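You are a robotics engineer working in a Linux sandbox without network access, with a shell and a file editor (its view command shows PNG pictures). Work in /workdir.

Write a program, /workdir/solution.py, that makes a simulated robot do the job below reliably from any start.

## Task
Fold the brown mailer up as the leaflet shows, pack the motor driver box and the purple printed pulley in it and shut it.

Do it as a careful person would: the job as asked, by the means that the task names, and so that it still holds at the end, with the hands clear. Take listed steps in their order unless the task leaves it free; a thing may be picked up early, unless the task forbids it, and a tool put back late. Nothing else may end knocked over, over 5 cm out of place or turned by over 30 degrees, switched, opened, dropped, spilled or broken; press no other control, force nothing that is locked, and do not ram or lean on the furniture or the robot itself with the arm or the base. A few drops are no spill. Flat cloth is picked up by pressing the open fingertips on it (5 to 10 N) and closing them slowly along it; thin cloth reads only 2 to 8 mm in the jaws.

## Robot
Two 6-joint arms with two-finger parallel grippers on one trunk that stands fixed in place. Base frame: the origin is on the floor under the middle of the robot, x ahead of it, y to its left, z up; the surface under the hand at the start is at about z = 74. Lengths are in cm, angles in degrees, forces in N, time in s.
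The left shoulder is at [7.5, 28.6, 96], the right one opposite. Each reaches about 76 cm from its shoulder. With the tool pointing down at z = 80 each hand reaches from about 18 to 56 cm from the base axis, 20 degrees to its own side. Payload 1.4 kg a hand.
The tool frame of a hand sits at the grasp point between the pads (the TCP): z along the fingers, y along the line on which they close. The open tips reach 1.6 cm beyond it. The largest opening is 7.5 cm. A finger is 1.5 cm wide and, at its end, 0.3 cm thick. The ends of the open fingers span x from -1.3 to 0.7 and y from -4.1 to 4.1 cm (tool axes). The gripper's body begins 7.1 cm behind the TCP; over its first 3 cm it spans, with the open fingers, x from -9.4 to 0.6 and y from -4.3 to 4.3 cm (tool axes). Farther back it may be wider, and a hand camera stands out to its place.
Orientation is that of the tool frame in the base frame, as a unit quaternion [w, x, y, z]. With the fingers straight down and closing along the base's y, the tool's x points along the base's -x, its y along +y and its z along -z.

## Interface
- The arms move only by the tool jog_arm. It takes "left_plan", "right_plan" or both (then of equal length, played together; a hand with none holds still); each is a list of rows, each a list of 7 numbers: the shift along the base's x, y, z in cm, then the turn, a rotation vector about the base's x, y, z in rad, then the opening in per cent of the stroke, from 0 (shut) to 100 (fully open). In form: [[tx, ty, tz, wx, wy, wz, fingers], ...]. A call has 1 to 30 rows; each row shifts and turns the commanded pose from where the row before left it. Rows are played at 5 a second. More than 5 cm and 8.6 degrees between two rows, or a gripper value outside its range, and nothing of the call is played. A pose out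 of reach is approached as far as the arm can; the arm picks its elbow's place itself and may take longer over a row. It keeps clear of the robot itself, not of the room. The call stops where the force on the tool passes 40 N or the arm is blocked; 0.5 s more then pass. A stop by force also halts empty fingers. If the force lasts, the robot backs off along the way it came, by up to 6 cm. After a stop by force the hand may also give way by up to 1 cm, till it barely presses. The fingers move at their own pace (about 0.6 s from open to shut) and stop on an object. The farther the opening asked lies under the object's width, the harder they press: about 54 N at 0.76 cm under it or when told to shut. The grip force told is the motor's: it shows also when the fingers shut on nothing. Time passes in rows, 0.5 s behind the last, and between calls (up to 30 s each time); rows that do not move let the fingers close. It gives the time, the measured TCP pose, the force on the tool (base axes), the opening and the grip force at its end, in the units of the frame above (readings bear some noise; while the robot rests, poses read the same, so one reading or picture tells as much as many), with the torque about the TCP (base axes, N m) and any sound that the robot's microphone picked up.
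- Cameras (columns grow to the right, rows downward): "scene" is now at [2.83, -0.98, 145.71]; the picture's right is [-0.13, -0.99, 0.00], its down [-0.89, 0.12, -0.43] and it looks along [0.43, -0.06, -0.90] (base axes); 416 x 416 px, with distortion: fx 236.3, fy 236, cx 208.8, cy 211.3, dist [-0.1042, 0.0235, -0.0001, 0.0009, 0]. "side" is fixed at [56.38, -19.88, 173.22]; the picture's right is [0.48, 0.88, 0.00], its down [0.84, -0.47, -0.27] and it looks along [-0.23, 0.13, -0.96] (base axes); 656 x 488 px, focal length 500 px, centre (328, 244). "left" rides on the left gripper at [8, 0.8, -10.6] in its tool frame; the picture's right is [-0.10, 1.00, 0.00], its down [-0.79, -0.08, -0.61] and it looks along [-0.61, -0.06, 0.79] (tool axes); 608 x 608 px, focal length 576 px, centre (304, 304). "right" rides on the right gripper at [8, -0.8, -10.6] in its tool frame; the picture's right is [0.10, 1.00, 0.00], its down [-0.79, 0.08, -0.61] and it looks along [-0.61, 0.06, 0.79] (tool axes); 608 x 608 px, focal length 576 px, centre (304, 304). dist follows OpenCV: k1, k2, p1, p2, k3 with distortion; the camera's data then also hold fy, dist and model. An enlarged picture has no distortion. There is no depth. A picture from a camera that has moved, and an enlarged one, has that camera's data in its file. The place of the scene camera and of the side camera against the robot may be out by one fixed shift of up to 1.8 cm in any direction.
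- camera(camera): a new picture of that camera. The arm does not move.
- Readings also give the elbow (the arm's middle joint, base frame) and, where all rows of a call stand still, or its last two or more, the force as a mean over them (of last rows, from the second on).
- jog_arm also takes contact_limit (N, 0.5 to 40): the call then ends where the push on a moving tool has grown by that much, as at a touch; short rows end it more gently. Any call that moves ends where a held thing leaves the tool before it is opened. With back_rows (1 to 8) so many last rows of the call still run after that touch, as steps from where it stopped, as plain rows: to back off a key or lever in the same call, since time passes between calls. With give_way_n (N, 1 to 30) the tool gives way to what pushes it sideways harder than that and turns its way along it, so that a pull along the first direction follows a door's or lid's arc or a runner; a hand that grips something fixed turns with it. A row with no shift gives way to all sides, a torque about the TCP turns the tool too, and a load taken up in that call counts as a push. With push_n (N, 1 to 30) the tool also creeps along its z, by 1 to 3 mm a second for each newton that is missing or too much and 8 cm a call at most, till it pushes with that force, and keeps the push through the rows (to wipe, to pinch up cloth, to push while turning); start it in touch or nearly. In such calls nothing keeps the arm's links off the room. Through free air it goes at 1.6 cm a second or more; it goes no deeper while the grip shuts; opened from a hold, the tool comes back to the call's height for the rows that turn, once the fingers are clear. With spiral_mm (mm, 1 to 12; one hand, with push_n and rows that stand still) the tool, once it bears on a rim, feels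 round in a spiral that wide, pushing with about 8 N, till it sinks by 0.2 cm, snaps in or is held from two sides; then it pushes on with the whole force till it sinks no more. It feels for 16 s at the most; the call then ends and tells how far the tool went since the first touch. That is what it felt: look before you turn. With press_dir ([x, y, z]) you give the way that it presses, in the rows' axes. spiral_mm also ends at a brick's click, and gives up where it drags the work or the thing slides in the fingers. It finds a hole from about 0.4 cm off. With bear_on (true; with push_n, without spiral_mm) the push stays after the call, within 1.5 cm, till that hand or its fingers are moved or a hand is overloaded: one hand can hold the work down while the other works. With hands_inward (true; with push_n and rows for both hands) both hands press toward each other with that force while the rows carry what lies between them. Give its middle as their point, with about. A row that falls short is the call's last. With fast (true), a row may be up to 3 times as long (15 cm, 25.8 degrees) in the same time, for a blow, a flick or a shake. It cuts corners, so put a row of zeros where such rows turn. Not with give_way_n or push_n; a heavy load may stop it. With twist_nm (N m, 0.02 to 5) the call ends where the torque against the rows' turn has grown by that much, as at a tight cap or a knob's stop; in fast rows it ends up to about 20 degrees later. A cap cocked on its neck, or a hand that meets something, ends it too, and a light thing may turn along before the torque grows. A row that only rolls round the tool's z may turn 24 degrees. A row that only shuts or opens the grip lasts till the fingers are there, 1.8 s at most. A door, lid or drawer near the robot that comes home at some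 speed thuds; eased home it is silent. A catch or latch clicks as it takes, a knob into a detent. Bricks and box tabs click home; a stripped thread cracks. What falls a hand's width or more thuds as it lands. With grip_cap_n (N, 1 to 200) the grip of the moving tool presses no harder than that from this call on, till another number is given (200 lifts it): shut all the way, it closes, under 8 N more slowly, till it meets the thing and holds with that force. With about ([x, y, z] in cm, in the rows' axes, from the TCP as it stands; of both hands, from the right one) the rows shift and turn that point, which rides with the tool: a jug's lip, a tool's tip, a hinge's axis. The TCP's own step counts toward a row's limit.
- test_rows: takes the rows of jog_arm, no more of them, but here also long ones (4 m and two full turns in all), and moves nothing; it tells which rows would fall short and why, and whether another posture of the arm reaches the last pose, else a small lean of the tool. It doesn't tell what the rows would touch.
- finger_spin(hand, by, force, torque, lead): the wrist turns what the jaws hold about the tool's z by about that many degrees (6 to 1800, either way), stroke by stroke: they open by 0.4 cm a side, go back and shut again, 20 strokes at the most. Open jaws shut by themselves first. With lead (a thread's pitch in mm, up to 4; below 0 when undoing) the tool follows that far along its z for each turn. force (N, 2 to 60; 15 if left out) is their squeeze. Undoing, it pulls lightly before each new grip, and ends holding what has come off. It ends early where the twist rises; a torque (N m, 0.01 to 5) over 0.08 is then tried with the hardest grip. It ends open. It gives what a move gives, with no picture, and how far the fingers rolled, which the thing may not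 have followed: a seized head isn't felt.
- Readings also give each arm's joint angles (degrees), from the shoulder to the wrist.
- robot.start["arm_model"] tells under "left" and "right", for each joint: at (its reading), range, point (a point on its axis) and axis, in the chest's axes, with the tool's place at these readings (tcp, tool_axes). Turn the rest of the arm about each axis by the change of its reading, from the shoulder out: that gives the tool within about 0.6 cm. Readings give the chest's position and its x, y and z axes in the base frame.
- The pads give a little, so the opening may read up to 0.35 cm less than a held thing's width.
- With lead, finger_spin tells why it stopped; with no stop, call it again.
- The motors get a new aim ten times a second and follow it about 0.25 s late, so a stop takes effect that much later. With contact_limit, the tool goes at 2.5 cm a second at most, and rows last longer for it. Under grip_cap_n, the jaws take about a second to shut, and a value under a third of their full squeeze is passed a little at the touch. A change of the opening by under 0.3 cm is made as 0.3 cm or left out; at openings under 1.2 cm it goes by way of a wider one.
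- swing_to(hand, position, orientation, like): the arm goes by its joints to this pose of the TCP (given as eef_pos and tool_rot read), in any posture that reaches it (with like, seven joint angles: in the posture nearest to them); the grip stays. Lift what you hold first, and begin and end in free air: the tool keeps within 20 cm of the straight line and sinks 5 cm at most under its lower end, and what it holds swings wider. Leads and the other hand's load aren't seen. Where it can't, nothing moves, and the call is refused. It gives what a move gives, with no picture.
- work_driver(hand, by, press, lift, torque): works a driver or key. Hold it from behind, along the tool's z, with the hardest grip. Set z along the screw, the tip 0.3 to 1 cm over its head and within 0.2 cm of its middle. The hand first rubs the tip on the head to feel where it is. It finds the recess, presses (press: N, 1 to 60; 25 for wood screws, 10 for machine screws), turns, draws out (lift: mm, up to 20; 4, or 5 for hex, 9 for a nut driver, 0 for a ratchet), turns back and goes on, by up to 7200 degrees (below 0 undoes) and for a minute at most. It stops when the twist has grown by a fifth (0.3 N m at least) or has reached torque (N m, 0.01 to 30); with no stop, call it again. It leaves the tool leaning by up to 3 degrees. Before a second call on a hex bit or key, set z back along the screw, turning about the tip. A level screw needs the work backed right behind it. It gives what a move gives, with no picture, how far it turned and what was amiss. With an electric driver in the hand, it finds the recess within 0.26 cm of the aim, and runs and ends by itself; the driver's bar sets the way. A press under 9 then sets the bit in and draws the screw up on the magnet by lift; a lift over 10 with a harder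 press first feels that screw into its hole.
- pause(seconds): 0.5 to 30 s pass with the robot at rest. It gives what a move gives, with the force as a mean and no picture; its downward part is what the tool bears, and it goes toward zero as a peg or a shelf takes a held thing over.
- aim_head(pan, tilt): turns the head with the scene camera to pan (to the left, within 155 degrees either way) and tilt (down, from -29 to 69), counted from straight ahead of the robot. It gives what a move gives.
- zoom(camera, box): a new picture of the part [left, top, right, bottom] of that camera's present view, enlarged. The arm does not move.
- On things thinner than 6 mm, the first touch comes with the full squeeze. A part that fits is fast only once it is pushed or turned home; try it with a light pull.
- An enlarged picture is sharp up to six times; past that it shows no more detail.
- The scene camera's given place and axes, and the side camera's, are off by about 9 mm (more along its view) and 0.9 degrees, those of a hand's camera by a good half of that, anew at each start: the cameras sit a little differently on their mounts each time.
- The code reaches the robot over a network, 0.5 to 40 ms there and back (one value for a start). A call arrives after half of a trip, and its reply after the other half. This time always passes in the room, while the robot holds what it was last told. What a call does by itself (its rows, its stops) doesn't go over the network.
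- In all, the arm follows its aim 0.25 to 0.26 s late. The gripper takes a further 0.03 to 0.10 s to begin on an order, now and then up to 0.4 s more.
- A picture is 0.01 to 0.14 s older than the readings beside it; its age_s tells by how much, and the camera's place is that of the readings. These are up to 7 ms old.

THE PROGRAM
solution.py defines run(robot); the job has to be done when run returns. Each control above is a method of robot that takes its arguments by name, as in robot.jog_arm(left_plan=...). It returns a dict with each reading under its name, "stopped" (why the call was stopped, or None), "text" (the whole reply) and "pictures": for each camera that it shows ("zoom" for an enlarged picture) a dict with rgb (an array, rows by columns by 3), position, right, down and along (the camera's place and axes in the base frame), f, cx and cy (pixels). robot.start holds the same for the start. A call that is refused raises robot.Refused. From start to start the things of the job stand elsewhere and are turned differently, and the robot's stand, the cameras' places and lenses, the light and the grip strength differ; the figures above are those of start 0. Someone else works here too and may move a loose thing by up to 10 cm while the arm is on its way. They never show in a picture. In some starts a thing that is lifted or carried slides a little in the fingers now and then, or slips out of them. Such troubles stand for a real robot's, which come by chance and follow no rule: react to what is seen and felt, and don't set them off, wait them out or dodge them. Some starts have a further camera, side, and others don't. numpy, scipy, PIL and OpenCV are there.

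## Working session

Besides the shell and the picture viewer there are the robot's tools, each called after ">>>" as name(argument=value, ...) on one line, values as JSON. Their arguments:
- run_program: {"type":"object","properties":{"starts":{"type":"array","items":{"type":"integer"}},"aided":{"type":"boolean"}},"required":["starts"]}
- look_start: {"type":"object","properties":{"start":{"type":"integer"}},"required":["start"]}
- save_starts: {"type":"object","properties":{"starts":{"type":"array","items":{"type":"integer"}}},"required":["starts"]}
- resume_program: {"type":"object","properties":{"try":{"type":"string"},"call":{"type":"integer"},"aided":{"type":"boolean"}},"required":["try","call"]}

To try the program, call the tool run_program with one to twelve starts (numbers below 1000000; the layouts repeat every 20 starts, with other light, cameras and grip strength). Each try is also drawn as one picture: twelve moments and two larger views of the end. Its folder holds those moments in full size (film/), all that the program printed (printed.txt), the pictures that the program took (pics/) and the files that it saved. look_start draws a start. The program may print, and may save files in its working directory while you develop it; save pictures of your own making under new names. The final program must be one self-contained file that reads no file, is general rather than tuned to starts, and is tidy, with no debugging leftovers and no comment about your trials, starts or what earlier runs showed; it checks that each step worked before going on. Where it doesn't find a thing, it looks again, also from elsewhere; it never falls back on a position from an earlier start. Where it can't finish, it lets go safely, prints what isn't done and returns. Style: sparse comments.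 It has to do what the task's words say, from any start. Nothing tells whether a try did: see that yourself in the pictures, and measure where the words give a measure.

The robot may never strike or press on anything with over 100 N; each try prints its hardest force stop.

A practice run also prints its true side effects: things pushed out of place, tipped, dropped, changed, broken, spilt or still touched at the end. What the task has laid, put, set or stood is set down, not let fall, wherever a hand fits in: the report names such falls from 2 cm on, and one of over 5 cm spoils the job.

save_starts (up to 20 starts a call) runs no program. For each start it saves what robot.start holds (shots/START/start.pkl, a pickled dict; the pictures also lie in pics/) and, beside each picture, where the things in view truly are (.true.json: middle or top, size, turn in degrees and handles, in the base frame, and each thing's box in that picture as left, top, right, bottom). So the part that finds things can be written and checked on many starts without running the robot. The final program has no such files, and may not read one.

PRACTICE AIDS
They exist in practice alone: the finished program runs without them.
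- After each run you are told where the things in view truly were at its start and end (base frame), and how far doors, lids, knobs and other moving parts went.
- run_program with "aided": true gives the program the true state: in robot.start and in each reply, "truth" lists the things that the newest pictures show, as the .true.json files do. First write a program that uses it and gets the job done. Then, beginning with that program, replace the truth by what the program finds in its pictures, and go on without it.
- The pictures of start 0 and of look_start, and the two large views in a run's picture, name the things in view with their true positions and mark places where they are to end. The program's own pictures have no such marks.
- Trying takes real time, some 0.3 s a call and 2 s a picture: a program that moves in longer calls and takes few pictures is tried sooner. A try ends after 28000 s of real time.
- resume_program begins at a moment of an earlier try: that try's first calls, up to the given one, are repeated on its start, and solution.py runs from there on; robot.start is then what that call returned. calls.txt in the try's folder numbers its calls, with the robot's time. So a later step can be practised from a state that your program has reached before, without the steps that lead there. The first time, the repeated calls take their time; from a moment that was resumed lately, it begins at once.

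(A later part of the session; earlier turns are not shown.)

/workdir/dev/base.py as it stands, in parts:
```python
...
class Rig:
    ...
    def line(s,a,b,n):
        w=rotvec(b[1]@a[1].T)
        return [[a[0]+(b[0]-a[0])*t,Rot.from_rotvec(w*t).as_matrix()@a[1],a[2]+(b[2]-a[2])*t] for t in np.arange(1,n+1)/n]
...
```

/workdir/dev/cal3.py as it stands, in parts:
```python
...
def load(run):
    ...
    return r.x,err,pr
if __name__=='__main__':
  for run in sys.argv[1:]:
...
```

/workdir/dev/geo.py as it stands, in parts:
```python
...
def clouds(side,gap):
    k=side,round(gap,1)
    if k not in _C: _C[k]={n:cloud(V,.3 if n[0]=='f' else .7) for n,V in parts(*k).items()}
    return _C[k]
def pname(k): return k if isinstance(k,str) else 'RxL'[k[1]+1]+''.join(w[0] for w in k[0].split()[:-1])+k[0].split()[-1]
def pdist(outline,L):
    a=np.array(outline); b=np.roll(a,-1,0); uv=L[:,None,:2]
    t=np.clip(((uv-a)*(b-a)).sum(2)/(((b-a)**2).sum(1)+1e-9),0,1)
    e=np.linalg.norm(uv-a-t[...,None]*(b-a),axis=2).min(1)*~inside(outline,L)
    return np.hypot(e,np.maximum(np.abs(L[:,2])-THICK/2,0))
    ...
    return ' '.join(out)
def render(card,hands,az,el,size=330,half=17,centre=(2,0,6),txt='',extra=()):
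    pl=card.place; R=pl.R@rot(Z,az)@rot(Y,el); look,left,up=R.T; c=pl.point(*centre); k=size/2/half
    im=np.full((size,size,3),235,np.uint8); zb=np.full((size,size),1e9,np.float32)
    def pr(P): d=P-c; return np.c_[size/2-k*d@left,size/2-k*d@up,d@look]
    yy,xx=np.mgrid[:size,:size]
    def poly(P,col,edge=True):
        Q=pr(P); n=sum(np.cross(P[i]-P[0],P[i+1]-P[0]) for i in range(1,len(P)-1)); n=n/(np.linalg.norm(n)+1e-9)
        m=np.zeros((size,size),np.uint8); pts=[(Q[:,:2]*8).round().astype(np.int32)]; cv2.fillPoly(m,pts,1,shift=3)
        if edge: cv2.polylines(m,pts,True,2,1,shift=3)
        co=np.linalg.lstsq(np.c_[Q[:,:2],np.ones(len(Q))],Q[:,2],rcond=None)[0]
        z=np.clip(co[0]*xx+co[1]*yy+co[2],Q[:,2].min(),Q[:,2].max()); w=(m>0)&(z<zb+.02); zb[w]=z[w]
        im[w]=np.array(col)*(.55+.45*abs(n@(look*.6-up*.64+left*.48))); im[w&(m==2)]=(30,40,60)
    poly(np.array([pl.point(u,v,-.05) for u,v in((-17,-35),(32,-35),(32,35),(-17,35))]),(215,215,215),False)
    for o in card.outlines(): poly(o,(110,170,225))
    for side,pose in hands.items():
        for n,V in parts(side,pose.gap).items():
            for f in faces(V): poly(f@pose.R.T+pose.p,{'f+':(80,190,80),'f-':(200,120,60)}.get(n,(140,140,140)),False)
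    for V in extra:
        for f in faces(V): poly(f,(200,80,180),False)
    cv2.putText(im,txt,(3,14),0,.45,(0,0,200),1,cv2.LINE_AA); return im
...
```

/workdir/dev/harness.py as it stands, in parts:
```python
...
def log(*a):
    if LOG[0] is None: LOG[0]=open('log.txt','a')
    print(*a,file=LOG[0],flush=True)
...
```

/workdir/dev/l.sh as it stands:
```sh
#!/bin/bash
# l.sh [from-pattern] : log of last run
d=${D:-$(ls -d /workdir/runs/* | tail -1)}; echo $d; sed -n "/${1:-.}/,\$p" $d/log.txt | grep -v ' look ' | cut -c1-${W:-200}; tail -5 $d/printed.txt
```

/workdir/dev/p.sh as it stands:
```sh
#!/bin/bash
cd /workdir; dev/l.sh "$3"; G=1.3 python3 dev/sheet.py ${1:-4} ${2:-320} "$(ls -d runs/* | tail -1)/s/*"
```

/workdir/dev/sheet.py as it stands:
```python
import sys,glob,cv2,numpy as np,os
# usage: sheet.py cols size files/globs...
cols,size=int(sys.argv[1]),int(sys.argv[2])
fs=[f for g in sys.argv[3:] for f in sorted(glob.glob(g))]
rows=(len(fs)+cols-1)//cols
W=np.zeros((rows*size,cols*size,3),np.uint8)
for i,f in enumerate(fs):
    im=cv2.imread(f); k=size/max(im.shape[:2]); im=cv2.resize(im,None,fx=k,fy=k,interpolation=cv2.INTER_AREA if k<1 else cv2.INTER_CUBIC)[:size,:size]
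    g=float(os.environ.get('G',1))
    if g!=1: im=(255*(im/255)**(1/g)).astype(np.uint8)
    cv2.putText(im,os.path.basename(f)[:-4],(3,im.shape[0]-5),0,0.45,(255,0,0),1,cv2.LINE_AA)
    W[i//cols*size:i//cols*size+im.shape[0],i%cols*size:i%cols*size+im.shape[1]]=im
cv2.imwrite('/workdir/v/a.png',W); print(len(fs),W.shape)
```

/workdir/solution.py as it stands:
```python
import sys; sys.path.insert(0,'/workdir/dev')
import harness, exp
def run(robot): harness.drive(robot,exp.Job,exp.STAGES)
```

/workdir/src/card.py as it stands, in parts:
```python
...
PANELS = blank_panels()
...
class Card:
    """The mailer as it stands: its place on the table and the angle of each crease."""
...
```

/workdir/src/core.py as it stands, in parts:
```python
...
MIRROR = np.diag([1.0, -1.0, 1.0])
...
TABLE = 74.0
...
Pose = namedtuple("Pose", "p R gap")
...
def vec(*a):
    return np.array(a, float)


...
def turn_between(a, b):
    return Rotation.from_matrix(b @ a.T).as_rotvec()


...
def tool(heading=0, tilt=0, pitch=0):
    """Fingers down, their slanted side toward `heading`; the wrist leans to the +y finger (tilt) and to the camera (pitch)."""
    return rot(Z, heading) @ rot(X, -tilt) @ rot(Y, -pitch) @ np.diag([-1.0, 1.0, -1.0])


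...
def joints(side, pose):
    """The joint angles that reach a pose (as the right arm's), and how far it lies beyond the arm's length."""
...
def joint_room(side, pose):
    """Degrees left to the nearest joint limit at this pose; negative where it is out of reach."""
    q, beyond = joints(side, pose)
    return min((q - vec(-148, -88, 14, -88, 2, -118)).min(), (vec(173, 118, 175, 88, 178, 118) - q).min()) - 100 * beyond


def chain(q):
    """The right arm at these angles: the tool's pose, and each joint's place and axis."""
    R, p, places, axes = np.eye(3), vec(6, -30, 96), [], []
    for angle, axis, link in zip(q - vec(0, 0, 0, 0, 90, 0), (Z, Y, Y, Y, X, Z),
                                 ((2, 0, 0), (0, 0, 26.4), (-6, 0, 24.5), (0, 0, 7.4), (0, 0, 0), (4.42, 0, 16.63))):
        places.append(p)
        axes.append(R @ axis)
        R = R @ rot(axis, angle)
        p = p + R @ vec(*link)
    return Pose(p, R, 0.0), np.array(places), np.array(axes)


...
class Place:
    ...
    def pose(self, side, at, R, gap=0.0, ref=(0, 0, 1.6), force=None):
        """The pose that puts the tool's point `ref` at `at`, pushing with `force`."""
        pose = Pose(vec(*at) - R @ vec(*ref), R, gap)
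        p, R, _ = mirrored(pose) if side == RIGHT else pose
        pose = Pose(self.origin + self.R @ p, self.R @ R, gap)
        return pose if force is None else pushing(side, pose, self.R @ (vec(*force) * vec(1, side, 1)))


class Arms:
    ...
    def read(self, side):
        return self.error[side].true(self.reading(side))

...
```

>>> resume_program(try="runs/031_start8", call=91, aided=true)

```text
start 8: the program ran to its end; ended at 175 s after 35 calls; force stops 0; side effects: none; picture: runs/032_start8/film.png
truly, at the start (base frame, cm): brown mailer middle [32.0, 5.8, 74.1], turned -90.0 degrees; motor driver box middle [43.2, 34.7, 74.9], turned -47.0 degrees; brown mailer inside top [32.4, 5.8, 74.3], turned -90.0 degrees; purple printed pulley middle [44.1, -18.9, 74.8], turned 173.0 degrees; brown mailer right front ear middle [23.7, -5.5, 74.1], turned to -0.0 degrees (shut 90.0, open 0.0); brown mailer right outer wall middle [31.9, -6.5, 74.1], turned to -0.0 degrees (shut 90.0, open 0.0); brown mailer right wall top middle [31.9, -9.8, 74.1], turned to 0.0 degrees (shut 90.0, open 0.0); brown mailer right inner wall middle [31.9, -13.0, 74.1], turned to 0.0 degrees (shut 90.0, open 0.0); brown mailer front wall middle [23.7, 5.9, 74.1], turned to 0.0 degrees (shut 90.0, open 0.0); brown mailer right back ear middle [40.1, -5.6, 74.1], turned to 0.0 degrees (shut 90.0, open 0.0); brown mailer back wall middle [40.4, 5.7, 74.1], turned to -0.0 degrees (shut 90.0, open 0.0); brown mailer right lid wing middle [48.5, -4.7, 74.1], turned to 0.0 degrees (shut 90.0, open 0.0); brown mailer left front ear middle [23.9, 17.2, 74.1], turned to -0.0 degrees (shut 90.0, open 0.0); brown mailer left outer wall middle [32.1, 18.1,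 74.1], turned to -0.0 degrees (shut 90.0, open 0.0); brown mailer lid middle [48.6, 5.7, 74.1], turned to -0.0 degrees (shut 90.0, open 0.0); brown mailer left back ear middle [40.3, 17.1, 74.1], turned to 0.0 degrees (shut 90.0, open 0.0)
truly, at the end (base frame, cm): brown mailer middle [34.4, -5.0, 74.2], turned -89.0 degrees; motor driver box middle [43.2, 34.7, 74.9], turned -47.0 degrees; brown mailer inside top [34.8, -5.0, 74.3], turned -89.0 degrees; purple printed pulley middle [44.1, -18.9, 74.8], turned 173.0 degrees; brown mailer right inner wall middle [34.6, -23.9, 74.3], turned to -0.0 degrees (shut 90.0, open 0.0); brown mailer right wall top middle [34.6, -20.6, 74.2], turned to 0.0 degrees (shut 90.0, open 0.0); brown mailer right front ear middle [26.3, -16.5, 74.2], turned to 1.0 degrees (shut 90.0, open 0.0); brown mailer right outer wall middle [34.5, -17.3, 74.2], turned to 0.7 degrees (shut 90.0, open 0.0); brown mailer left inner wall middle [34.2, 13.8, 74.1], turned to 0.0 degrees (shut 90.0, open 0.0); brown mailer right back ear middle [41.4, -16.3, 76.5], turned to -0.9 degrees (shut 90.0, open 0.0); brown mailer left wall top middle [34.2, 10.5, 74.2], turned to -0.0 degrees (shut 90.0, open 0.0); brown mailer right lid wing middle [45.7, -15.3, 83.7], turned to 0.1 degrees (shut 90.0, open 0.0); teal t-shirt middle [56.9, -37.0, 77.5], its own corners (two of the hem, then the upper outer ends) [[48.8, -36.6, 74.2], [56.4, -34.7, 74.1], [58.5, -46.9, 74.1], [50.8, -29.7, 74.3]], the middle of its top edge [66.1, -42.3, 74.2], 17% lying open; brown mailer left front ear middle [26.1, 6.2, 74.4], turned to 5.7 degrees (shut 90.0, open 0.0); brown mailer left outer wall middle [34.3, 7.3, 74.2], turned to 0.0 degrees (shut 90.0, open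 0.0); brown mailer left back ear middle [41.2, 6.4, 76.5], turned to -1.4 degrees (shut 90.0, open 0.0)
truly, parts that move: brown mailer right front ear turns from 90 (shut) to 0 (open) degrees: -0 at the start, -0 to 1 on the way, 1 at the end; brown mailer right outer wall turns from 90 (shut) to 0 (open) degrees: -0 at the start, -0 to 0.8 on the way, 0.7 at the end; brown mailer right wall top turns from 90 (shut) to 0 (open) degrees: 0 at the start, 0 to 0 on the way, 0 at the end; brown mailer right inner wall turns from 90 (shut) to 0 (open) degrees: 0 at the start, 0 to 0 on the way, -0 at the end; brown mailer front wall turns from 90 (shut) to 0 (open) degrees: 0 at the start, 0 to 1.5 on the way, 0 at the end; brown mailer right back ear turns from 90 (shut) to 0 (open) degrees: 0 at the start, -0.9 to 0 on the way, -0.9 at the end; brown mailer back wall turns from 90 (shut) to 0 (open) degrees: -0 at the start, -0 to 135.1 on the way, 58.3 at the end; brown mailer right lid wing turns from 90 (shut) to 0 (open) degrees: 0 at the start, 0 to 0.1 on the way, 0.1 at the end
```

```bash
/workdir/dev/p.sh
```

```text
/workdir/runs/032_start8
nearest checkpoint 0.09999999999999432
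resumed after back2 91
97 push: M34.4,-5.2,0 back=65 | l -7.9,13.1,0.2 e-0.9,2.8,-0.9 F2,5,1 w6.0 j52 f+/T+0.1 f+/Lfear*@0
99 up: Lfe=6 | l -7.4,10.7,3.1 e-0.6,1.0,-0.6 F-1,1,-1 w6.0 j54 
100 free: 
101 =ear: M34.4,-5.2,0 back=65 Lfe=6 Lwing=2? 
CK ear call 101 clock 137 real 24
   !! 103 138.7 None ["left OOR: row 7 (row 7: the arm would meet the robot's body; short by 0.2 cm and 7.0 degrees)"]
   !! 104 139.5 None ["left OOR: row 1 (row 1: the arm would meet the robot's body; short by 0.7 cm and 4.0 degrees)"]
104 push: | l -8.6,15.5,2.4 e0.0,0.0,0.0 F0,-1,1 w7.5 j28 
   !! 105 140.2 None ["left OOR: row 1 (row 1: the arm would meet the robot's body; short by 0.9 cm and 2.0 degrees)"]
105 pinch: | l -8.0,12.9,5.1 e0.0,0.0,0.0 F1,-1,0 w7.5 j28 
107 alone: | l -8.0,12.9,5.1 e0.0,0.0,-0.0 F1,-0,1 w7.5 j28 
   !! 108 147.8 None ["left OOR: row 1 (row 1: the arm would meet the robot's body; short by 1.2 cm and 4.0 degrees)"]
108 t35: | l -8.0,13.0,5.0 e0.0,0.0,0.0 F1,-1,0 w0.0 j28 
109 t70: back=58 Lbe=-3 | l -4.7,9.5,4.6 e0.5,-0.2,1.7 F-2,0,7 w0.0 j18 body/Lbear*@9
111 t35: M34.4,-5.0,1 | l -7.2,10.1,2.3 e0.0,0.3,-0.1 F2,0,-1 w0.0 j39 
112 open: | l -7.2,10.2,2.3 e-0.1,0.3,-0.1 F1,0,-2 w3.0 j39 
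   !! 113 155.5 None ["left OOR: row 3 (row 3: the arm would meet the robot's body; short by 0.1 cm and 4.0 degrees)"]
113 turn: | l -7.4,9.9,2.3 e0.0,0.0,0.0 F1,0,-1 w3.0 j27 
   !! 114 156.8 None ["left OOR: row 1 (row 1: the arm would meet the robot's body; short by 0.1 cm and 5.0 degrees)"]
114 pinch: | l -7.3,10.0,2.3 e0.0,0.0,0.0 F1,-1,-1 w2.2 j27 
115 t90: | l -5.2,9.8,3.3 e-0.1,-0.1,0.1 F-1,0,1 w0.0 j11 
116 t120: | l -3.6,9.8,2.9 e-0.1,-0.1,0.1 F-6,1,1 w0.0 j5 
117 t145: | l -2.6,9.8,2.4 e-0.1,-0.1,0.3 F0,0,-1 w0.0 j8 cam/lid*@13 cam/Lwing*@14 rod/Lwing0.3@16
119 t74: | l -6.1,9.8,3.5 e0.0,-0.1,0.1 F3,-0,-3 w0.0 j9 
120 open: | l -6.1,9.8,3.5 e0.0,-0.1,0.1 F0,-0,-2 w3.0 j9 
121 out: | l -6.1,14.6,9.2 e-0.2,-0.3,-0.2 F-0,-1,-2 w3.0 j20 
126 =front: M34.4,-5.0,1 back=58? Lfe=6 Lwing=2? 
CK front call 126 clock 175 real 36
4 (320, 1280, 3)
```

View /workdir/v/a.png

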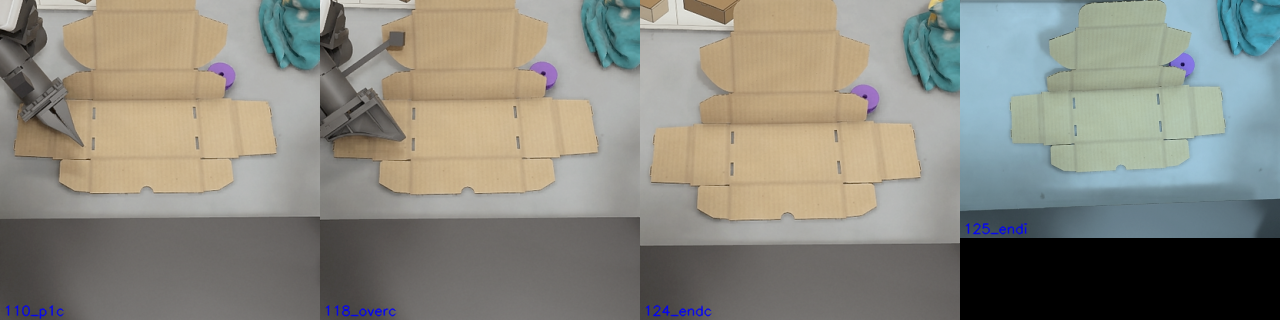

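```bash
cd /workdir; cp dev/exp.py dev/exp_a.py; cat > dev/guard_exp.py <<'E'
from tools import *
class Job(Base):
    def probe(s):
        rng=np.random.default_rng(0); a=s.arms; here=a.sent[LEFT]; out=[]
        while len(out)<700:
            R=tool(rng.uniform(-150,60),rng.uniform(-35,70),rng.uniform(-45,55)); y=rng.uniform(-12,28); z=rng.uniform(75,90)
            x0=next((x for x in(44,40,48,36) if joint_room(LEFT,Pose(vec(x,y,z),R,0))>5),None)
            if x0 is None: continue
            x=x0
            while x>12 and joint_room(LEFT,Pose(vec(x-1,y,z),R,0))>3: x-=1
            if x>34: continue
            rows=[[*(vec(x0,y,z)-here.p),*turn_between(here.R,R),100.]]+[[(x-x0)/8,0,0,0,0,0,100.]]*8
            try: r=s.robot.test_rows(left_plan=[[float(v) for v in q] for q in rows])
            except Exception as e: log(e); break
            out.append((R,y,z,x0,x,r['text']))
        pickle.dump(out,open('/workdir/dev/guard.pkl','wb'))
        for o in out[:8]: log(o[1:])
STAGES=['calibrate','probe']
E
sed -i 's/import harness, exp$/import harness, guard_exp as exp/' solution.py; cat solution.py
```

```text
import sys; sys.path.insert(0,'/workdir/dev')
import harness, guard_exp as exp
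def run(robot): harness.drive(robot,exp.Job,exp.STAGES)
```

>>> resume_program(try="runs/022_start8", call=53, aided=true)

```text
start 8: the program ran to its end; ended at 55 s after 701 calls; force stops 0; side effects: none; picture: runs/033_start8/film.png
truly, at the start (base frame, cm): brown mailer middle [32.0, 5.8, 74.1], turned -90.0 degrees; motor driver box middle [43.2, 34.7, 74.9], turned -47.0 degrees; brown mailer inside top [32.4, 5.8, 74.3], turned -90.0 degrees; purple printed pulley middle [44.1, -18.9, 74.8], turned 173.0 degrees; brown mailer right front ear middle [23.7, -5.5, 74.1], turned to -0.0 degrees (shut 90.0, open 0.0); brown mailer right outer wall middle [31.9, -6.5, 74.1], turned to -0.0 degrees (shut 90.0, open 0.0); brown mailer right wall top middle [31.9, -9.8, 74.1], turned to 0.0 degrees (shut 90.0, open 0.0); brown mailer right inner wall middle [31.9, -13.0, 74.1], turned to 0.0 degrees (shut 90.0, open 0.0); brown mailer front wall middle [23.7, 5.9, 74.1], turned to 0.0 degrees (shut 90.0, open 0.0); brown mailer right back ear middle [40.1, -5.6, 74.1], turned to 0.0 degrees (shut 90.0, open 0.0); brown mailer back wall middle [40.4, 5.7, 74.1], turned to -0.0 degrees (shut 90.0, open 0.0); brown mailer right lid wing middle [48.5, -4.7, 74.1], turned to 0.0 degrees (shut 90.0, open 0.0); brown mailer left front ear middle [23.9, 17.2, 74.1], turned to -0.0 degrees (shut 90.0, open 0.0); brown mailer left outer wall middle [32.1, 18.1, 74.1], turned to -0.0 degrees (shut 90.0, open 0.0); brown mailer lid middle [48.6, 5.7, 74.1], turned to -0.0 degrees (shut 90.0, open 0.0); brown mailer left back ear middle [40.3, 17.1, 74.1], turned to 0.0 degrees (shut 90.0, open 0.0)
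truly, at the end (base frame, cm): brown mailer middle [32.0, 5.8, 74.1], turned -90.0 degrees; motor driver box middle [43.2, 34.7, 74.9], turned -47.0 degrees; brown mailer inside top [32.4, 5.8, 74.3], turned -90.0 degrees; purple printed pulley middle [44.1, -18.9, 74.8], turned 173.0 degrees; brown mailer left inner wall middle [32.2, 24.6, 74.1], turned to 0.0 degrees (shut 90.0, open 0.0); brown mailer left wall top middle [32.1, 21.4, 74.1], turned to 0.0 degrees (shut 90.0, open 0.0); brown mailer left outer wall middle [32.1, 18.1, 74.1], turned to -0.0 degrees (shut 90.0, open 0.0); brown mailer left front ear middle [23.9, 17.2, 74.1], turned to -0.0 degrees (shut 90.0, open 0.0); brown mailer left back ear middle [40.3, 17.1, 74.1], turned to 0.0 degrees (shut 90.0, open 0.0); brown mailer right inner wall middle [31.9, -13.0, 74.1], turned to 0.0 degrees (shut 90.0, open 0.0); teal t-shirt middle [56.9, -37.0, 77.5], its own corners (two of the hem, then the upper outer ends) [[48.8, -36.6, 74.2], [56.4, -34.7, 74.1], [58.5, -46.9, 74.1], [50.8, -29.7, 74.3]], the middle of its top edge [66.1, -42.3, 74.2], 17% lying open; brown mailer right wall top middle [31.9, -9.8, 74.1], turned to 0.0 degrees (shut 90.0, open 0.0); napkin middle [54.6, 58.8, 76.2], its own corners [[44.9, 60.8, 75.0], [49.1, 50.5, 74.1], [51.6, 51.9, 74.1], [65.3, 68.3, 74.1]], 23% lying open; brown mailer left lid wing middle [48.7, 16.0, 74.1], turned to 0.0 degrees (shut 90.0, open 0.0); brown mailer right outer wall middle [31.9, -6.5, 74.1], turned to -0.0 degrees (shut 90.0, open 0.0); brown mailer right front ear middle [23.7, -5.5, 74.1], turned to -0.0 degrees (shut 90.0, open 0.0)
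truly, parts that move: brown mailer right front ear turns from 90 (shut) to 0 (open) degrees: -0 at the start, -0 to -0 on the way, -0 at the end; brown mailer right outer wall turns from 90 (shut) to 0 (open) degrees: -0 at the start, -0 to -0 on the way, -0 at the end; brown mailer right wall top turns from 90 (shut) to 0 (open) degrees: 0 at the start, 0 to 0 on the way, 0 at the end; brown mailer right inner wall turns from 90 (shut) to 0 (open) degrees: 0 at the start, 0 to 0 on the way, 0 at the end; brown mailer front wall turns from 90 (shut) to 0 (open) degrees: 0 at the start, 0 to 0 on the way, 0 at the end; brown mailer right back ear turns from 90 (shut) to 0 (open) degrees: 0 at the start, 0 to 0 on the way, 0 at the end; brown mailer back wall turns from 90 (shut) to 0 (open) degrees: -0 at the start, -0 to -0 on the way, -0 at the end; brown mailer right lid wing turns from 90 (shut) to 0 (open) degrees: 0 at the start, 0 to 0 on the way, 0 at the end
```

```bash
cd /workdir; W=500 dev/l.sh; sed -i 's/import harness, guard_exp as exp/import harness, exp/' solution.py
```

```text
/workdir/runs/033_start8
nearest checkpoint 0.09999999999999432
resumed after calibrate 53
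(9.744999658616916, 89.02608635681652, 44, 21, 'every row is in reach')
(25.361740638249984, 80.36692795063605, 44, 12, "left hand would fall short: row 7, 8, 9 (row 7: the arm would meet the robot's body; short by 2.2 cm and 0.0 degrees; no clear posture reaches the last pose from here)")
(1.5164490202853305, 80.87428500792242, 44, 12, "left hand would fall short: row 7, 8, 9 (row 7: the arm would meet the robot's body; short by 1.4 cm and 0.0 degrees; no clear posture reaches the last pose from here)")
(-9.657278607792225, 80.04175590818491, 44, 12, "left hand would fall short: row 5, 6, 7, 8, 9 (row 5: the arm would meet the robot's body; short by 4.2 cm and 0.0 degrees; no clear posture reaches the last pose from here)")
(-2.7743116402501027, 75.78031951596614, 40, 12, "left hand would fall short: row 7, 8, 9 (row 7: the arm would meet the robot's body; short by 3.0 cm and 0.0 degrees; no clear posture reaches the last pose from here)")
(2.6044067297931424, 76.58242919355344, 44, 12, "left hand would fall short: row 5, 6, 7, 8, 9 (row 5: the arm would meet the robot's body; short by 4.0 cm and 0.0 degrees; no clear posture reaches the last pose from here)")
(25.95774699751061, 81.90067708963645, 44, 13, "left hand would fall short: row 7, 8, 9 (row 7: the arm would meet the robot's body; short by 4.2 cm and 0.0 degrees; no clear posture reaches the last pose from here)")
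(19.4314280285523, 81.21983774033507, 44, 13, "left hand would fall short: row 8, 9 (row 8: the arm would meet the robot's body; short by 2.4 cm and 0.0 degrees; no clear posture reaches the last pose from here)")
754 =probe: M32.0,5.8,0 
CK probe call 754 clock 55 real 84
```

```bash
cd /workdir; cat > dev/guardfit.py <<'E'
import sys,pickle,re; sys.path[:0]=['/workdir/src']
from core import *
np.set_printoptions(precision=1,suppress=True,linewidth=200)
D=pickle.load(open('dev/guard.pkl','rb')); B=[];F=[]
for R,y,z,x0,x,t in D:
    m=re.search(r"\(row (\d+): the arm would meet the robot's body; short by ([\d.]+) cm and ([\d.]+)",t)
    if m and int(m[1])>1 and float(m[3])<.5: B.append(Pose(vec(x0+(x-x0)/8*(int(m[1])-1)+float(m[2]),y,z),R,0))
    elif 'every' in t: F.append(Pose(vec(x,y,z),R,0))
print(len(B),len(F))
def pts(p):
    q=joints(1,p)[0]; h,at,ax=chain(q); at=at@MIRROR
    return at[2],at[3],at[4],p.p,p.R
P=[pts(p) for p in B]; E,J4,J5,T,R=[np.array(a) for a in zip(*P)]
def dist(Q,x): return np.hypot(np.maximum(Q[...,0]-13.5,0),np.maximum(np.maximum(x[0]-Q[...,2],Q[...,2]-96),0))
def parts(x):
    t=np.linspace(0,1,9)[None,:,None]
    fore=dist(E[:,None]+(J4-E)[:,None]*t,x).min(1)-x[1]
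    link=dist(J4[:,None]+(J5-J4)[:,None]*t,x).min(1)-x[2]
    G=T+R@vec(-4.42,0,-7); hand=dist(J5[:,None]+(G-J5)[:,None]*t,x).min(1)-x[3]
    cam=dist(T+R@x[4:7],x)-x[7]
    return np.c_[fore,link,hand,cam]
r=least_squares(lambda x:parts(x).min(1),vec(90,5,6,5,9,.8,-11.4,4),loss='cauchy',f_scale=.5); x=r.x
print(x); M=parts(x); e=M.min(1); print(np.percentile(e,[1,5,25,50,75,95,99]),np.bincount(M.argmin(1)))
for k in range(4): print(k,np.percentile(e[M.argmin(1)==k],[5,25,50,75,95]) if (M.argmin(1)==k).any() else '')
o=np.argsort(-e)[:12]
for i in o: print(round(e[i],1),M[i],T[i],J5[i],T[i]+R[i]@x[4:7])
E
python3 dev/guardfit.py
```

```text
634 66
[34.3  5.1  5.1  0.8 44.3 -1.2 15.6  0. ]
[-2.8 -1.6 -0.  -0.  -0.   5.4  8.3] [ 34 164  23 413]
0 [-3.  -1.9 -0.6  1.1  7.3]
1 [-2.3 -0.6  1.1  3.4  7.1]
2 [-0.8 -0.1  1.6  6.8  9.7]
3 [-0.  -0.  -0.  -0.   0.1]
9.8 [ 9.9  9.9  9.8 34.1] [24.1  0.9 76.2] [28.5  3.8 92.5] [47.6 17.6 39.1]
9.7 [11.4  9.9  9.7 16.8] [22.4 27.9 76.6] [28.5 17.7 89.1] [30.3 74.1 73.9]
9.3 [10.2  9.7  9.3 36.6] [23.7 17.4 75.4] [28.3  7.9 89. ] [50.1 51.4 56.7]
9.3 [12.8 11.2  9.3 12.5] [20.7 26.8 75.2] [29.8 20.4 88.3] [26.  70.2 58. ]
9.1 [ 9.1 10.8  9.6 24.3] [22.4 -6.6 75.1] [29.4 -3.  90.4] [37.8 10.6 34.2]
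8.8 [10.4  8.8  9.9 23.3] [23.8 11.2 78.4] [27.4  5.3 94.2] [36.8 53.4 62.3]
8.3 [ 8.3  8.9  9.4 13.5] [22.  -2.8 75.8] [27.8  0.7 91.6] [27.  25.8 38.9]
8.2 [11.5  8.4  8.2 15.2] [20.9 16.2 80.5] [27.  18.6 96.5] [28.7 45.4 44.6]
8.0 [ 8.3  8.  10.1 37.6] [25.8 19.2 76.1] [26.6  6.2 87.3] [51.1 58.7 79.5]
8.0 [10.2  8.   8.2 11.9] [ 20.9 -10.2  83. ] [26.3 -5.6 98.7] [25.4 16.2 44.5]
7.9 [ 8.2  7.9 10.1 34. ] [25.6 19.7 77.7] [26.5  5.3 87.1] [47.5 59.8 88.5]
7.8 [10.8  7.8  8.3 10.2] [21.  10.5 83.7] [26.3 17.8 98.3] [23.7 30.7 41.4]
```

```bash
cd /workdir; cat > dev/guardfit.py <<'E'
import sys,pickle,re; sys.path[:0]=['/workdir/src']
from core import *
np.set_printoptions(precision=1,suppress=True,linewidth=200)
D=pickle.load(open('dev/guard.pkl','rb')); B=[];F=[]
for R,y,z,x0,x,t in D:
    m=re.search(r"\(row (\d+): the arm would meet the robot's body; short by ([\d.]+) cm and ([\d.]+)",t)
    if m and int(m[1])>1 and float(m[3])<.5: B.append(Pose(vec(x0+(x-x0)/8*(int(m[1])-1)+float(m[2]),y,z),R,0))
    elif 'every' in t: F.append(Pose(vec(x,y,z),R,0))
def pts(p):
    q=joints(1,p)[0]; h,at,ax=chain(q); at=at@MIRROR
    return at[2],at[3],at[4],p.p,p.R
P=[pts(p) for p in B]; E,J4,J5,T,R=[np.array(a) for a in zip(*P)]
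if __name__=='__main__':
  C=T+R@vec(9,.8,-11.4); G=T+R@vec(-4.42,0,-8.5)
  ims=[]
  for n,Q in(('j4',J4),('j5',J5),('cam',C),('body',G),('tcp',T)):
    im=np.full((400,250,3),255,np.uint8); cv2.rectangle(im,(0,(115-96)*8),(int(13.5*6),(115-90)*8),(200,200,200),-1)
    for x in range(0,41,5): cv2.line(im,(x*6,0),(x*6,400),(230,230,230))
    for q in Q: cv2.circle(im,(int(q[0]*6),int((115-q[2])*8)),1,(int(np.clip(q[1]*6+80,0,255)),0,int(np.clip(175-q[1]*6,0,255))),-1)
    cv2.putText(im,n,(5,15),0,.5,0); ims.append(im)
  cv2.imwrite('v/a.png',np.hstack(ims))
E
python3 dev/guardfit.py
```

```text
(no output)
```

View /workdir/v/a.png

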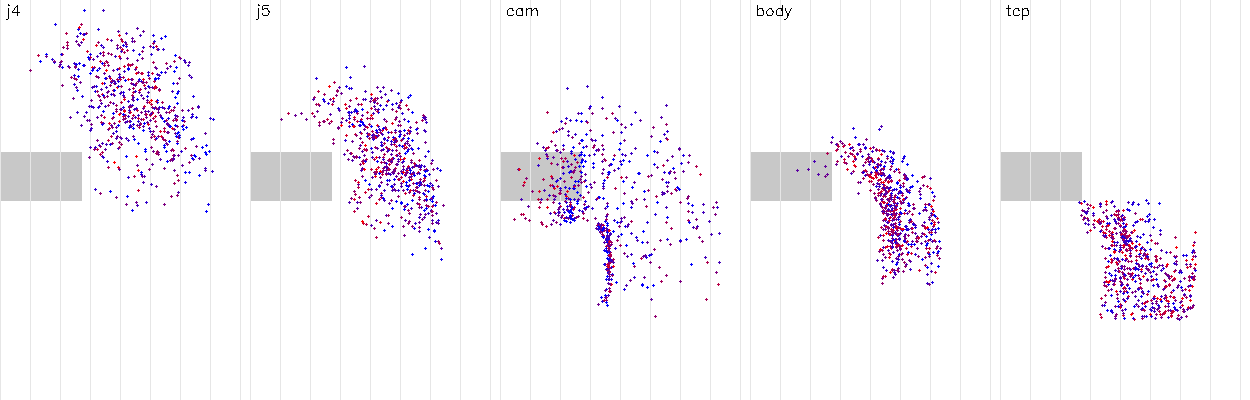

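```bash
cd /workdir; cat > dev/guardfit2.py <<'E'
from guardfit import *
sys.path[:0]=['/workdir/dev']
def dist(Q,x): return np.hypot(np.maximum(Q[...,0]-x[0],0),np.maximum(Q[...,2]-x[1],0))
t=np.linspace(0,1,9)[None,:,None]
def seg(A,B): return A[:,None]+(B-A)[:,None]*t
def tp(*p): return T+R@vec(*p)
def parts(x):
    link=dist(seg(J4,J5),x).min(1)-x[2]
    hand=dist(seg(J5,tp(-4.42,0,-9)),x).min(1)-x[3]
    cam=dist(tp(9,.8,-11.4),x)-x[4]
    rail=np.min([dist(tp(a,b*x[6],c),x) for a in(x[7],x[8]) for b in(-1,1) for c in(-7.1,-10)],0)-x[5]
    tips=np.min([dist(tp(0,b*4,1.6),x) for b in(-1,1)],0)-x[9]
    return np.c_[link,hand,cam,rail,tips]
x0=vec(14,83,4,4,4,2,4.5,-9.4,.6,2)
r=least_squares(lambda x:np.r_[parts(x).min(1),.3*(x-x0)],x0,loss='cauchy',f_scale=.5); x=r.x
print(x); M=parts(x); e=M.min(1); print(np.percentile(e,[1,5,25,50,75,95,99]),np.bincount(M.argmin(1)))
for k in range(5): print(k,np.percentile(e[M.argmin(1)==k],[5,25,50,75,95]) if (M.argmin(1)==k).any() else '')
C=tp(9,.8,-11.4); Q=np.array([joints(1,p)[0] for p in B])
import cv2
ims=[]
bad=e>1.0
for n,P in [(f'{a},{b},{c}',tp(a,b,c)) for a,b,c in((-9.4,4.5,-8),(-9.4,-4.5,-8),(.6,4.5,-8),(.6,-4.5,-8),(-4.4,0,-8))]:
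    im=np.full((280,250,3),255,np.uint8)
    for xx in range(0,41,5): cv2.line(im,(xx*6,0),(xx*6,400),(230,230,230))
    for q,b in zip(P,bad): cv2.circle(im,(int(q[0]*6),int((105-q[2])*8)),1,(0,0,255) if b else (0,160,0),-1)
    cv2.putText(im,n,(5,15),0,.5,0); ims.append(im)
cv2.imwrite('v/a.png',np.hstack(ims))
for i in np.argsort(-e)[:120:10]: print(round(e[i],1),T[i],'w',-R[i][:,2],'x',R[i][:,0],Q[i].round())
E
PYTHONPATH=dev python3 dev/guardfit2.py
```

```text
Traceback (most recent call last):
  File "/workdir/dev/guardfit2.py", line 1, in <module>
    from guardfit import *
  File "/workdir/dev/guardfit.py", line 2, in <module>
    from core import *
  File "/workdir/src/core.py", line 4, in <module>
    import cv2
ModuleNotFoundError: No module named 'cv2'
```

View /workdir/v/a.png

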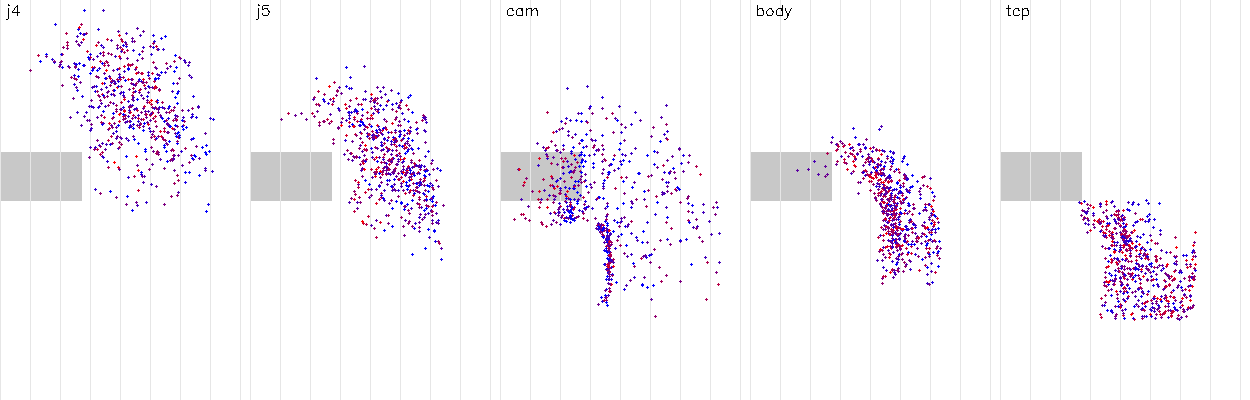

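```bash
cd /workdir; python3 dev/guardfit2.py
```

```text
[22.7 91.   0.   0.   0.   0.   4.6 -9.4  0.7  0. ]
[-0. -0. -0. -0. -0. -0. -0.] [ 38  68  69 371  88]
0 [-0. -0. -0. -0. -0.]
1 [-0. -0. -0. -0. -0.]
2 [-0. -0. -0. -0. -0.]
3 [-0. -0. -0. -0. -0.]
4 [-0. -0. -0. -0. -0.]
0.0 [23.9 22.5 85.6] w [-0.3  0.2  0.9] x [-0.9 -0.1 -0.3] [ 12. -22. 152.  30.  83.  19.]
-0.0 [ 32.2 -10.3  84.3] w [-0.6  0.6  0.5] x [-0.8 -0.3 -0.6] [ 58.  26. 130. -32. 104.  57.]
-0.0 [27.8 -6.2 77.9] w [-0.1  0.9  0.5] x [-1.  -0.  -0.2] [ 42.  42. 135. -48.  55.  53.]
-0.0 [32.  15.2 80.3] w [-0.7 -0.4  0.6] x [-0.7  0.  -0.7] [ 51.  22. 133.  19. 142.  59.]
-0.0 [23.7  2.4 75.1] w [0.2 0.8 0.6] x [-1.   0.2  0.1] [ 31.  44. 133. -17.  37.  32.]
-0.0 [25.8  1.8 81.6] w [-0.   1.   0.3] x [-1.  -0.1  0.3] [ 27.  44. 149. -68.  32.  77.]
-0.0 [31.   6.8 75.5] w [-0.5 -0.1  0.9] x [-0.9  0.2 -0.4] [ 50.  31. 123.  12. 114.  36.]
-0.0 [31.7 20.6 79.3] w [-0.6 -0.2  0.8] x [-0.8  0.4 -0.5] [ 35.   9. 150.  -5. 118.   9.]
-0.0 [21.1  6.6 86.1] w [-0.3  0.1  1. ] x [-0.1  1.  -0.1] [ 68.   8. 126.  37. 104. -15.]
-0.0 [16.4  0.4 87.2] w [-0.4  0.4  0.8] x [-0.9  0.1 -0.4] [ 70.  -6. 140.  15. 102.  57.]
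-0.0 [20.9  7.2 85.5] w [0.4 0.1 0.9] x [-0.4  0.9  0.1] [ 48.  26. 106.  60.  70. -21.]
-0.0 [18.7 18.9 85.7] w [-0.2 -0.1  1. ] x [-0.9  0.3 -0.2] [ 49. -11. 143.  44. 105.  29.]
```

```bash
cd /workdir; sed -i 's/^def dist(Q,x): .*/def dist(Q,x):\n    a,b=Q[...,0]-x[0],Q[...,2]-x[1]; return np.hypot(np.maximum(a,0),np.maximum(b,0))+np.minimum(np.maximum(a,b),0)/' dev/guardfit2.py; python3 dev/guardfit2.py
```

```text
[14.9 84.8  4.   4.   3.2  5.7  2.8 -6.5 -2.1  2.3]
[-2.2 -1.3 -0.4  0.   0.3  1.2  3.9] [  0   0 189 216 229]
0 
1 
2 [-0.9 -0.3  0.   0.3  0.8]
3 [-2.1 -0.7 -0.   0.4  1.7]
4 [-1.1 -0.2  0.   0.3  1.3]
5.9 [24.4 24.3 89.9] w [-0.6  0.1  0.8] x [-0.5  0.7 -0.5] [ 32. -45. 156.  33. 102. -21.]
3.2 [20.5 19.3 86.6] w [0.2 0.6 0.8] x [-1.   0.1  0.1] [  2.   4. 140.  47.  51.  -8.]
1.7 [21.5 25.8 88.6] w [-0.3 -0.5  0.8] x [-0.6  0.8  0.3] [ 52.   1. 139.  56. 124.  -3.]
1.3 [20.7 17.4 87.6] w [-0.3  0.5  0.8] x [ 0.7  0.7 -0.2] [ 45. -52. 165.  33.  80. -84.]
1.0 [21.8  1.2 84.1] w [-0.1 -0.3  0.9] x [-0.6  0.8  0.2] [ 67.  42.  84.  69. 105.  12.]
0.9 [24.9 21.  87.5] w [-0.6  0.5  0.7] x [-0.8  0.  -0.7] [  4. -43. 166.  14.  63.   3.]
0.8 [ 23.2 -11.1  84.4] w [-0.3  0.7  0.6] x [-0.1  0.6 -0.8] [ 69.  20. 129. -19.  92.  -8.]
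0.6 [22.5 20.8 84.1] w [-0.3  0.6  0.8] x [-0.2  0.7 -0.6] [ 12. -34. 165.  21.  60. -50.]
0.6 [19.1 16.1 82.7] w [0.1 0.9 0.5] x [-1.   0.   0.2] [ -2.  24. 149.  24.  28.  -9.]
0.6 [24.3 21.7 83.7] w [-0.4  0.6  0.7] x [-0.9 -0.2 -0.3] [ -9. -14. 163.   8.  50.   7.]
0.5 [20.5 19.6 87.6] w [-0.4 -0.1  0.9] x [-0.2  1.   0. ] [ 64. -15. 147.  42. 116. -17.]
0.5 [22.7 26.4 81.5] w [-0.  -0.3  1. ] x [-0.3  0.9  0.3] [ 35.   9. 143.  38. 105. -36.]
```

View /workdir/v/a.png

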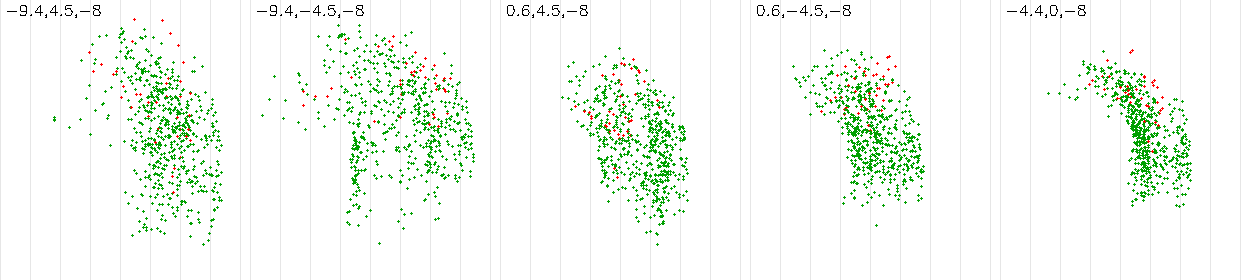

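```bash
cd /workdir
python3 - <<'E'
s=open('src/core.py').read()
s=s.replace('''def chain(q):''','''def stand_room(side, pose):
    """Centimetres left between the hand and the robot's stand."""
    balls = np.array([(9, 0.8 * side, -11.4, 3.2), (0, pose.gap / 2, 1.6, 2.5), (0, -pose.gap / 2, 1.6, 2.5), (-4.4, 0, -16.6, 4)]
                     + [(x, y, z, 5.7) for x in (-6.5, -2.1) for y in (-2.8, 2.8) for z in (-7.1, -10)])
    off = (balls[:, :3] @ pose.R.T + pose.p)[:, ::2] - (14.9, 84.8)
    return (np.linalg.norm(np.maximum(off, 0), axis=1) + np.minimum(off.max(1), 0) - balls[:, 3]).min()


def chain(q):''')
open('src/core.py','w').write(s)
s=open('dev/geo.py').read()
s=s.replace("def render(",'''def clearance(side,pose,card,skip=(),names=None,cap=3.0):
    """least distance of the hand's parts (not the skipped (part initial, panel) pairs) from card and table"""
    best=(cap,'')
    for n,C in clouds(side,pose.gap).items():
        if names and n[0] not in names: continue
        W=C@pose.R.T+pose.p
        if (n[0],'T') not in skip: best=min(best,(W[:,2].min()-TABLE,n+'/T'))
        for (k,p),R,t in zip(PANELS.items(),card.R,card.t):
            if (n[0],k) in skip: continue
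            L=(W-t)@R; o=np.array(p[3]); m=(np.abs(L[:,2])<best[0]+.15)&(L[:,:2]>o.min(0)-best[0]).all(1)&(L[:,:2]<o.max(0)+best[0]).all(1)
            if m.any(): best=min(best,(pdist(p[3],L[m]).min(),n+'/'+pname(k)))
    return best
def render(''')
open('dev/geo.py','w').write(s)
E
cat > /tmp/t.py <<'E'
import sys; sys.path[:0]=['/workdir/src','/workdir/dev']
from geo import *
E=('front ear',1)
for x,y,yaw in((35,0,0),(35,0,-20),(35,-6,-20)):
 print(x,y,yaw)
 for phi in (15,45,55,65):
  row=[]
  for th in ((0,20,40,60,75) if phi<30 else (28,50,70,90,120,143)):
    best=(-99,)
    for e in range(-30,71,10):
        c=Card(x,y,yaw,{'front':th,E:e,'back':62}); p=c.pose(E,1,(-8.6,10,0),tool(0,90,phi))
        if th>95 and e>0: continue
        j,g=joint_room(1,p),stand_room(1,p)
        if min(j/8,g)<best[0]: continue
        d,n=clearance(1,p,c,{('f',E),('f','front')})
        best=max(best,(min(j/8,g,d),e,j,g,d,n))
    row.append('%d: e%d j%.0f g%.1f c%.1f %s'%(th,*best[1:]))
  print('  phi',phi,' | '.join(row))
E
time python3 /tmp/t.py
```

```text
35 0 0
  phi 15 0: e70 j26 g-3.6 c0.8 f+/T | 20: e70 j46 g2.5 c2.0 f+/T | 40: e70 j42 g8.7 c2.6 f+/T | 60: e70 j15 g11.4 c0.0 body/Lbear | 75: e70 j-8 g12.3 c-0.9 body/T
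  phi 45 28: e70 j28 g-2.1 c2.2 f+/T | 50: e70 j51 g4.6 c2.9 f+/Louter | 70: e50 j53 g9.9 c2.8 f+/Louter | 90: e10 j29 g7.8 c2.6 body/Linner | 120: e-10 j2 g7.2 c1.5 body/T | 143: e-10 j6 g9.9 c0.0 cam/Lwing
  phi 55 28: e70 j22 g-4.3 c2.1 f+/T | 50: e70 j43 g2.1 c3.0 f+/Louter | 70: e70 j46 g8.4 c3.0 f+/Louter | 90: e40 j44 g11.8 c2.7 f+/Louter | 120: e0 j16 g9.9 c2.2 body/T | 143: e-10 j7 g11.4 c0.0 cam/Lwing
  phi 65 28: e20 j-28 g-5.7 c1.7 f+/T | 50: e20 j7 g0.1 c2.6 f+/T | 70: e70 j55 g5.9 c3.0  | 90: e40 j48 g11.1 c2.8 f+/Louter | 120: e0 j13 g10.8 c2.3 f-/Louter | 143: e0 j7 g14.0 c0.0 cam/Lwing
35 0 -20
  phi 15 0: e70 j38 g2.1 c0.8 f+/T | 20: e70 j53 g7.2 c2.0 f+/T | 40: e70 j23 g13.3 c2.6 f+/T | 60: e50 j1 g14.9 c0.0 body/Lbear | 75: e40 j-14 g15.7 c-2.3 body/T
  phi 45 28: e70 j38 g1.6 c2.2 f+/T | 50: e70 j49 g8.3 c2.9 f+/Louter | 70: e50 j30 g13.9 c2.8 f+/Louter | 90: e0 j45 g12.7 c2.6 f+/Louter | 120: e-20 j15 g12.7 c2.4 f-/Louter | 143: e-20 j11 g15.7 c0.3 cam/Lwing
  phi 55 28: e70 j27 g-0.2 c2.1 f+/T | 50: e70 j55 g5.5 c3.0 f+/Louter | 70: e70 j33 g11.8 c3.0 f+/Louter | 90: e30 j28 g16.4 c2.7 f+/Louter | 120: e-10 j25 g15.3 c2.3 f-/Louter | 143: e-20 j3 g17.0 c0.0 cam/Lwing
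  phi 65 28: e70 j17 g-1.4 c2.0 f+/T | 50: e70 j44 g2.9 c3.0 f+/T | 70: e70 j46 g9.1 c3.0  | 90: e40 j30 g15.0 c2.8 f+/Louter | 120: e-10 j22 g16.0 c2.4 f-/Louter | 143: e-30 j-3 g17.0 c0.0 cam/Lwing
35 -6 -20
  phi 15 0: e70 j45 g2.1 c0.8 f+/T | 20: e70 j52 g7.2 c2.0 f+/T | 40: e70 j20 g13.3 c2.6 f+/T | 60: e50 j-0 g14.9 c0.0 body/Lbear | 75: e40 j-16 g15.7 c-2.3 body/T
  phi 45 28: e70 j45 g1.6 c2.2 f+/T | 50: e70 j48 g8.3 c2.9 f+/Louter | 70: e50 j31 g13.9 c2.8 f+/Louter | 90: e0 j33 g12.7 c2.6 f+/Louter | 120: e-10 j18 g14.5 c1.5 body/T | 143: e-20 j2 g15.7 c0.3 cam/Lwing
  phi 55 28: e70 j35 g-0.2 c2.1 f+/T | 50: e70 j61 g5.5 c3.0 f+/Louter | 70: e70 j29 g11.8 c3.0 f+/Louter | 90: e30 j29 g16.4 c2.7 f+/Louter | 120: e0 j17 g17.1 c2.2 body/T | 143: e-20 j3 g17.0 c0.0 cam/Lwing
  phi 65 28: e70 j26 g-1.4 c2.0 f+/T | 50: e70 j52 g2.9 c3.0 f+/T | 70: e70 j42 g9.1 c3.0  | 90: e40 j29 g15.0 c2.8 f+/Louter | 120: e-10 j14 g16.0 c2.4 f-/Louter | 143: e-30 j-9 g17.0 c0.0 cam/Lwing
real	0m6.704s
user	0m6.557s
sys	0m0.103s
```

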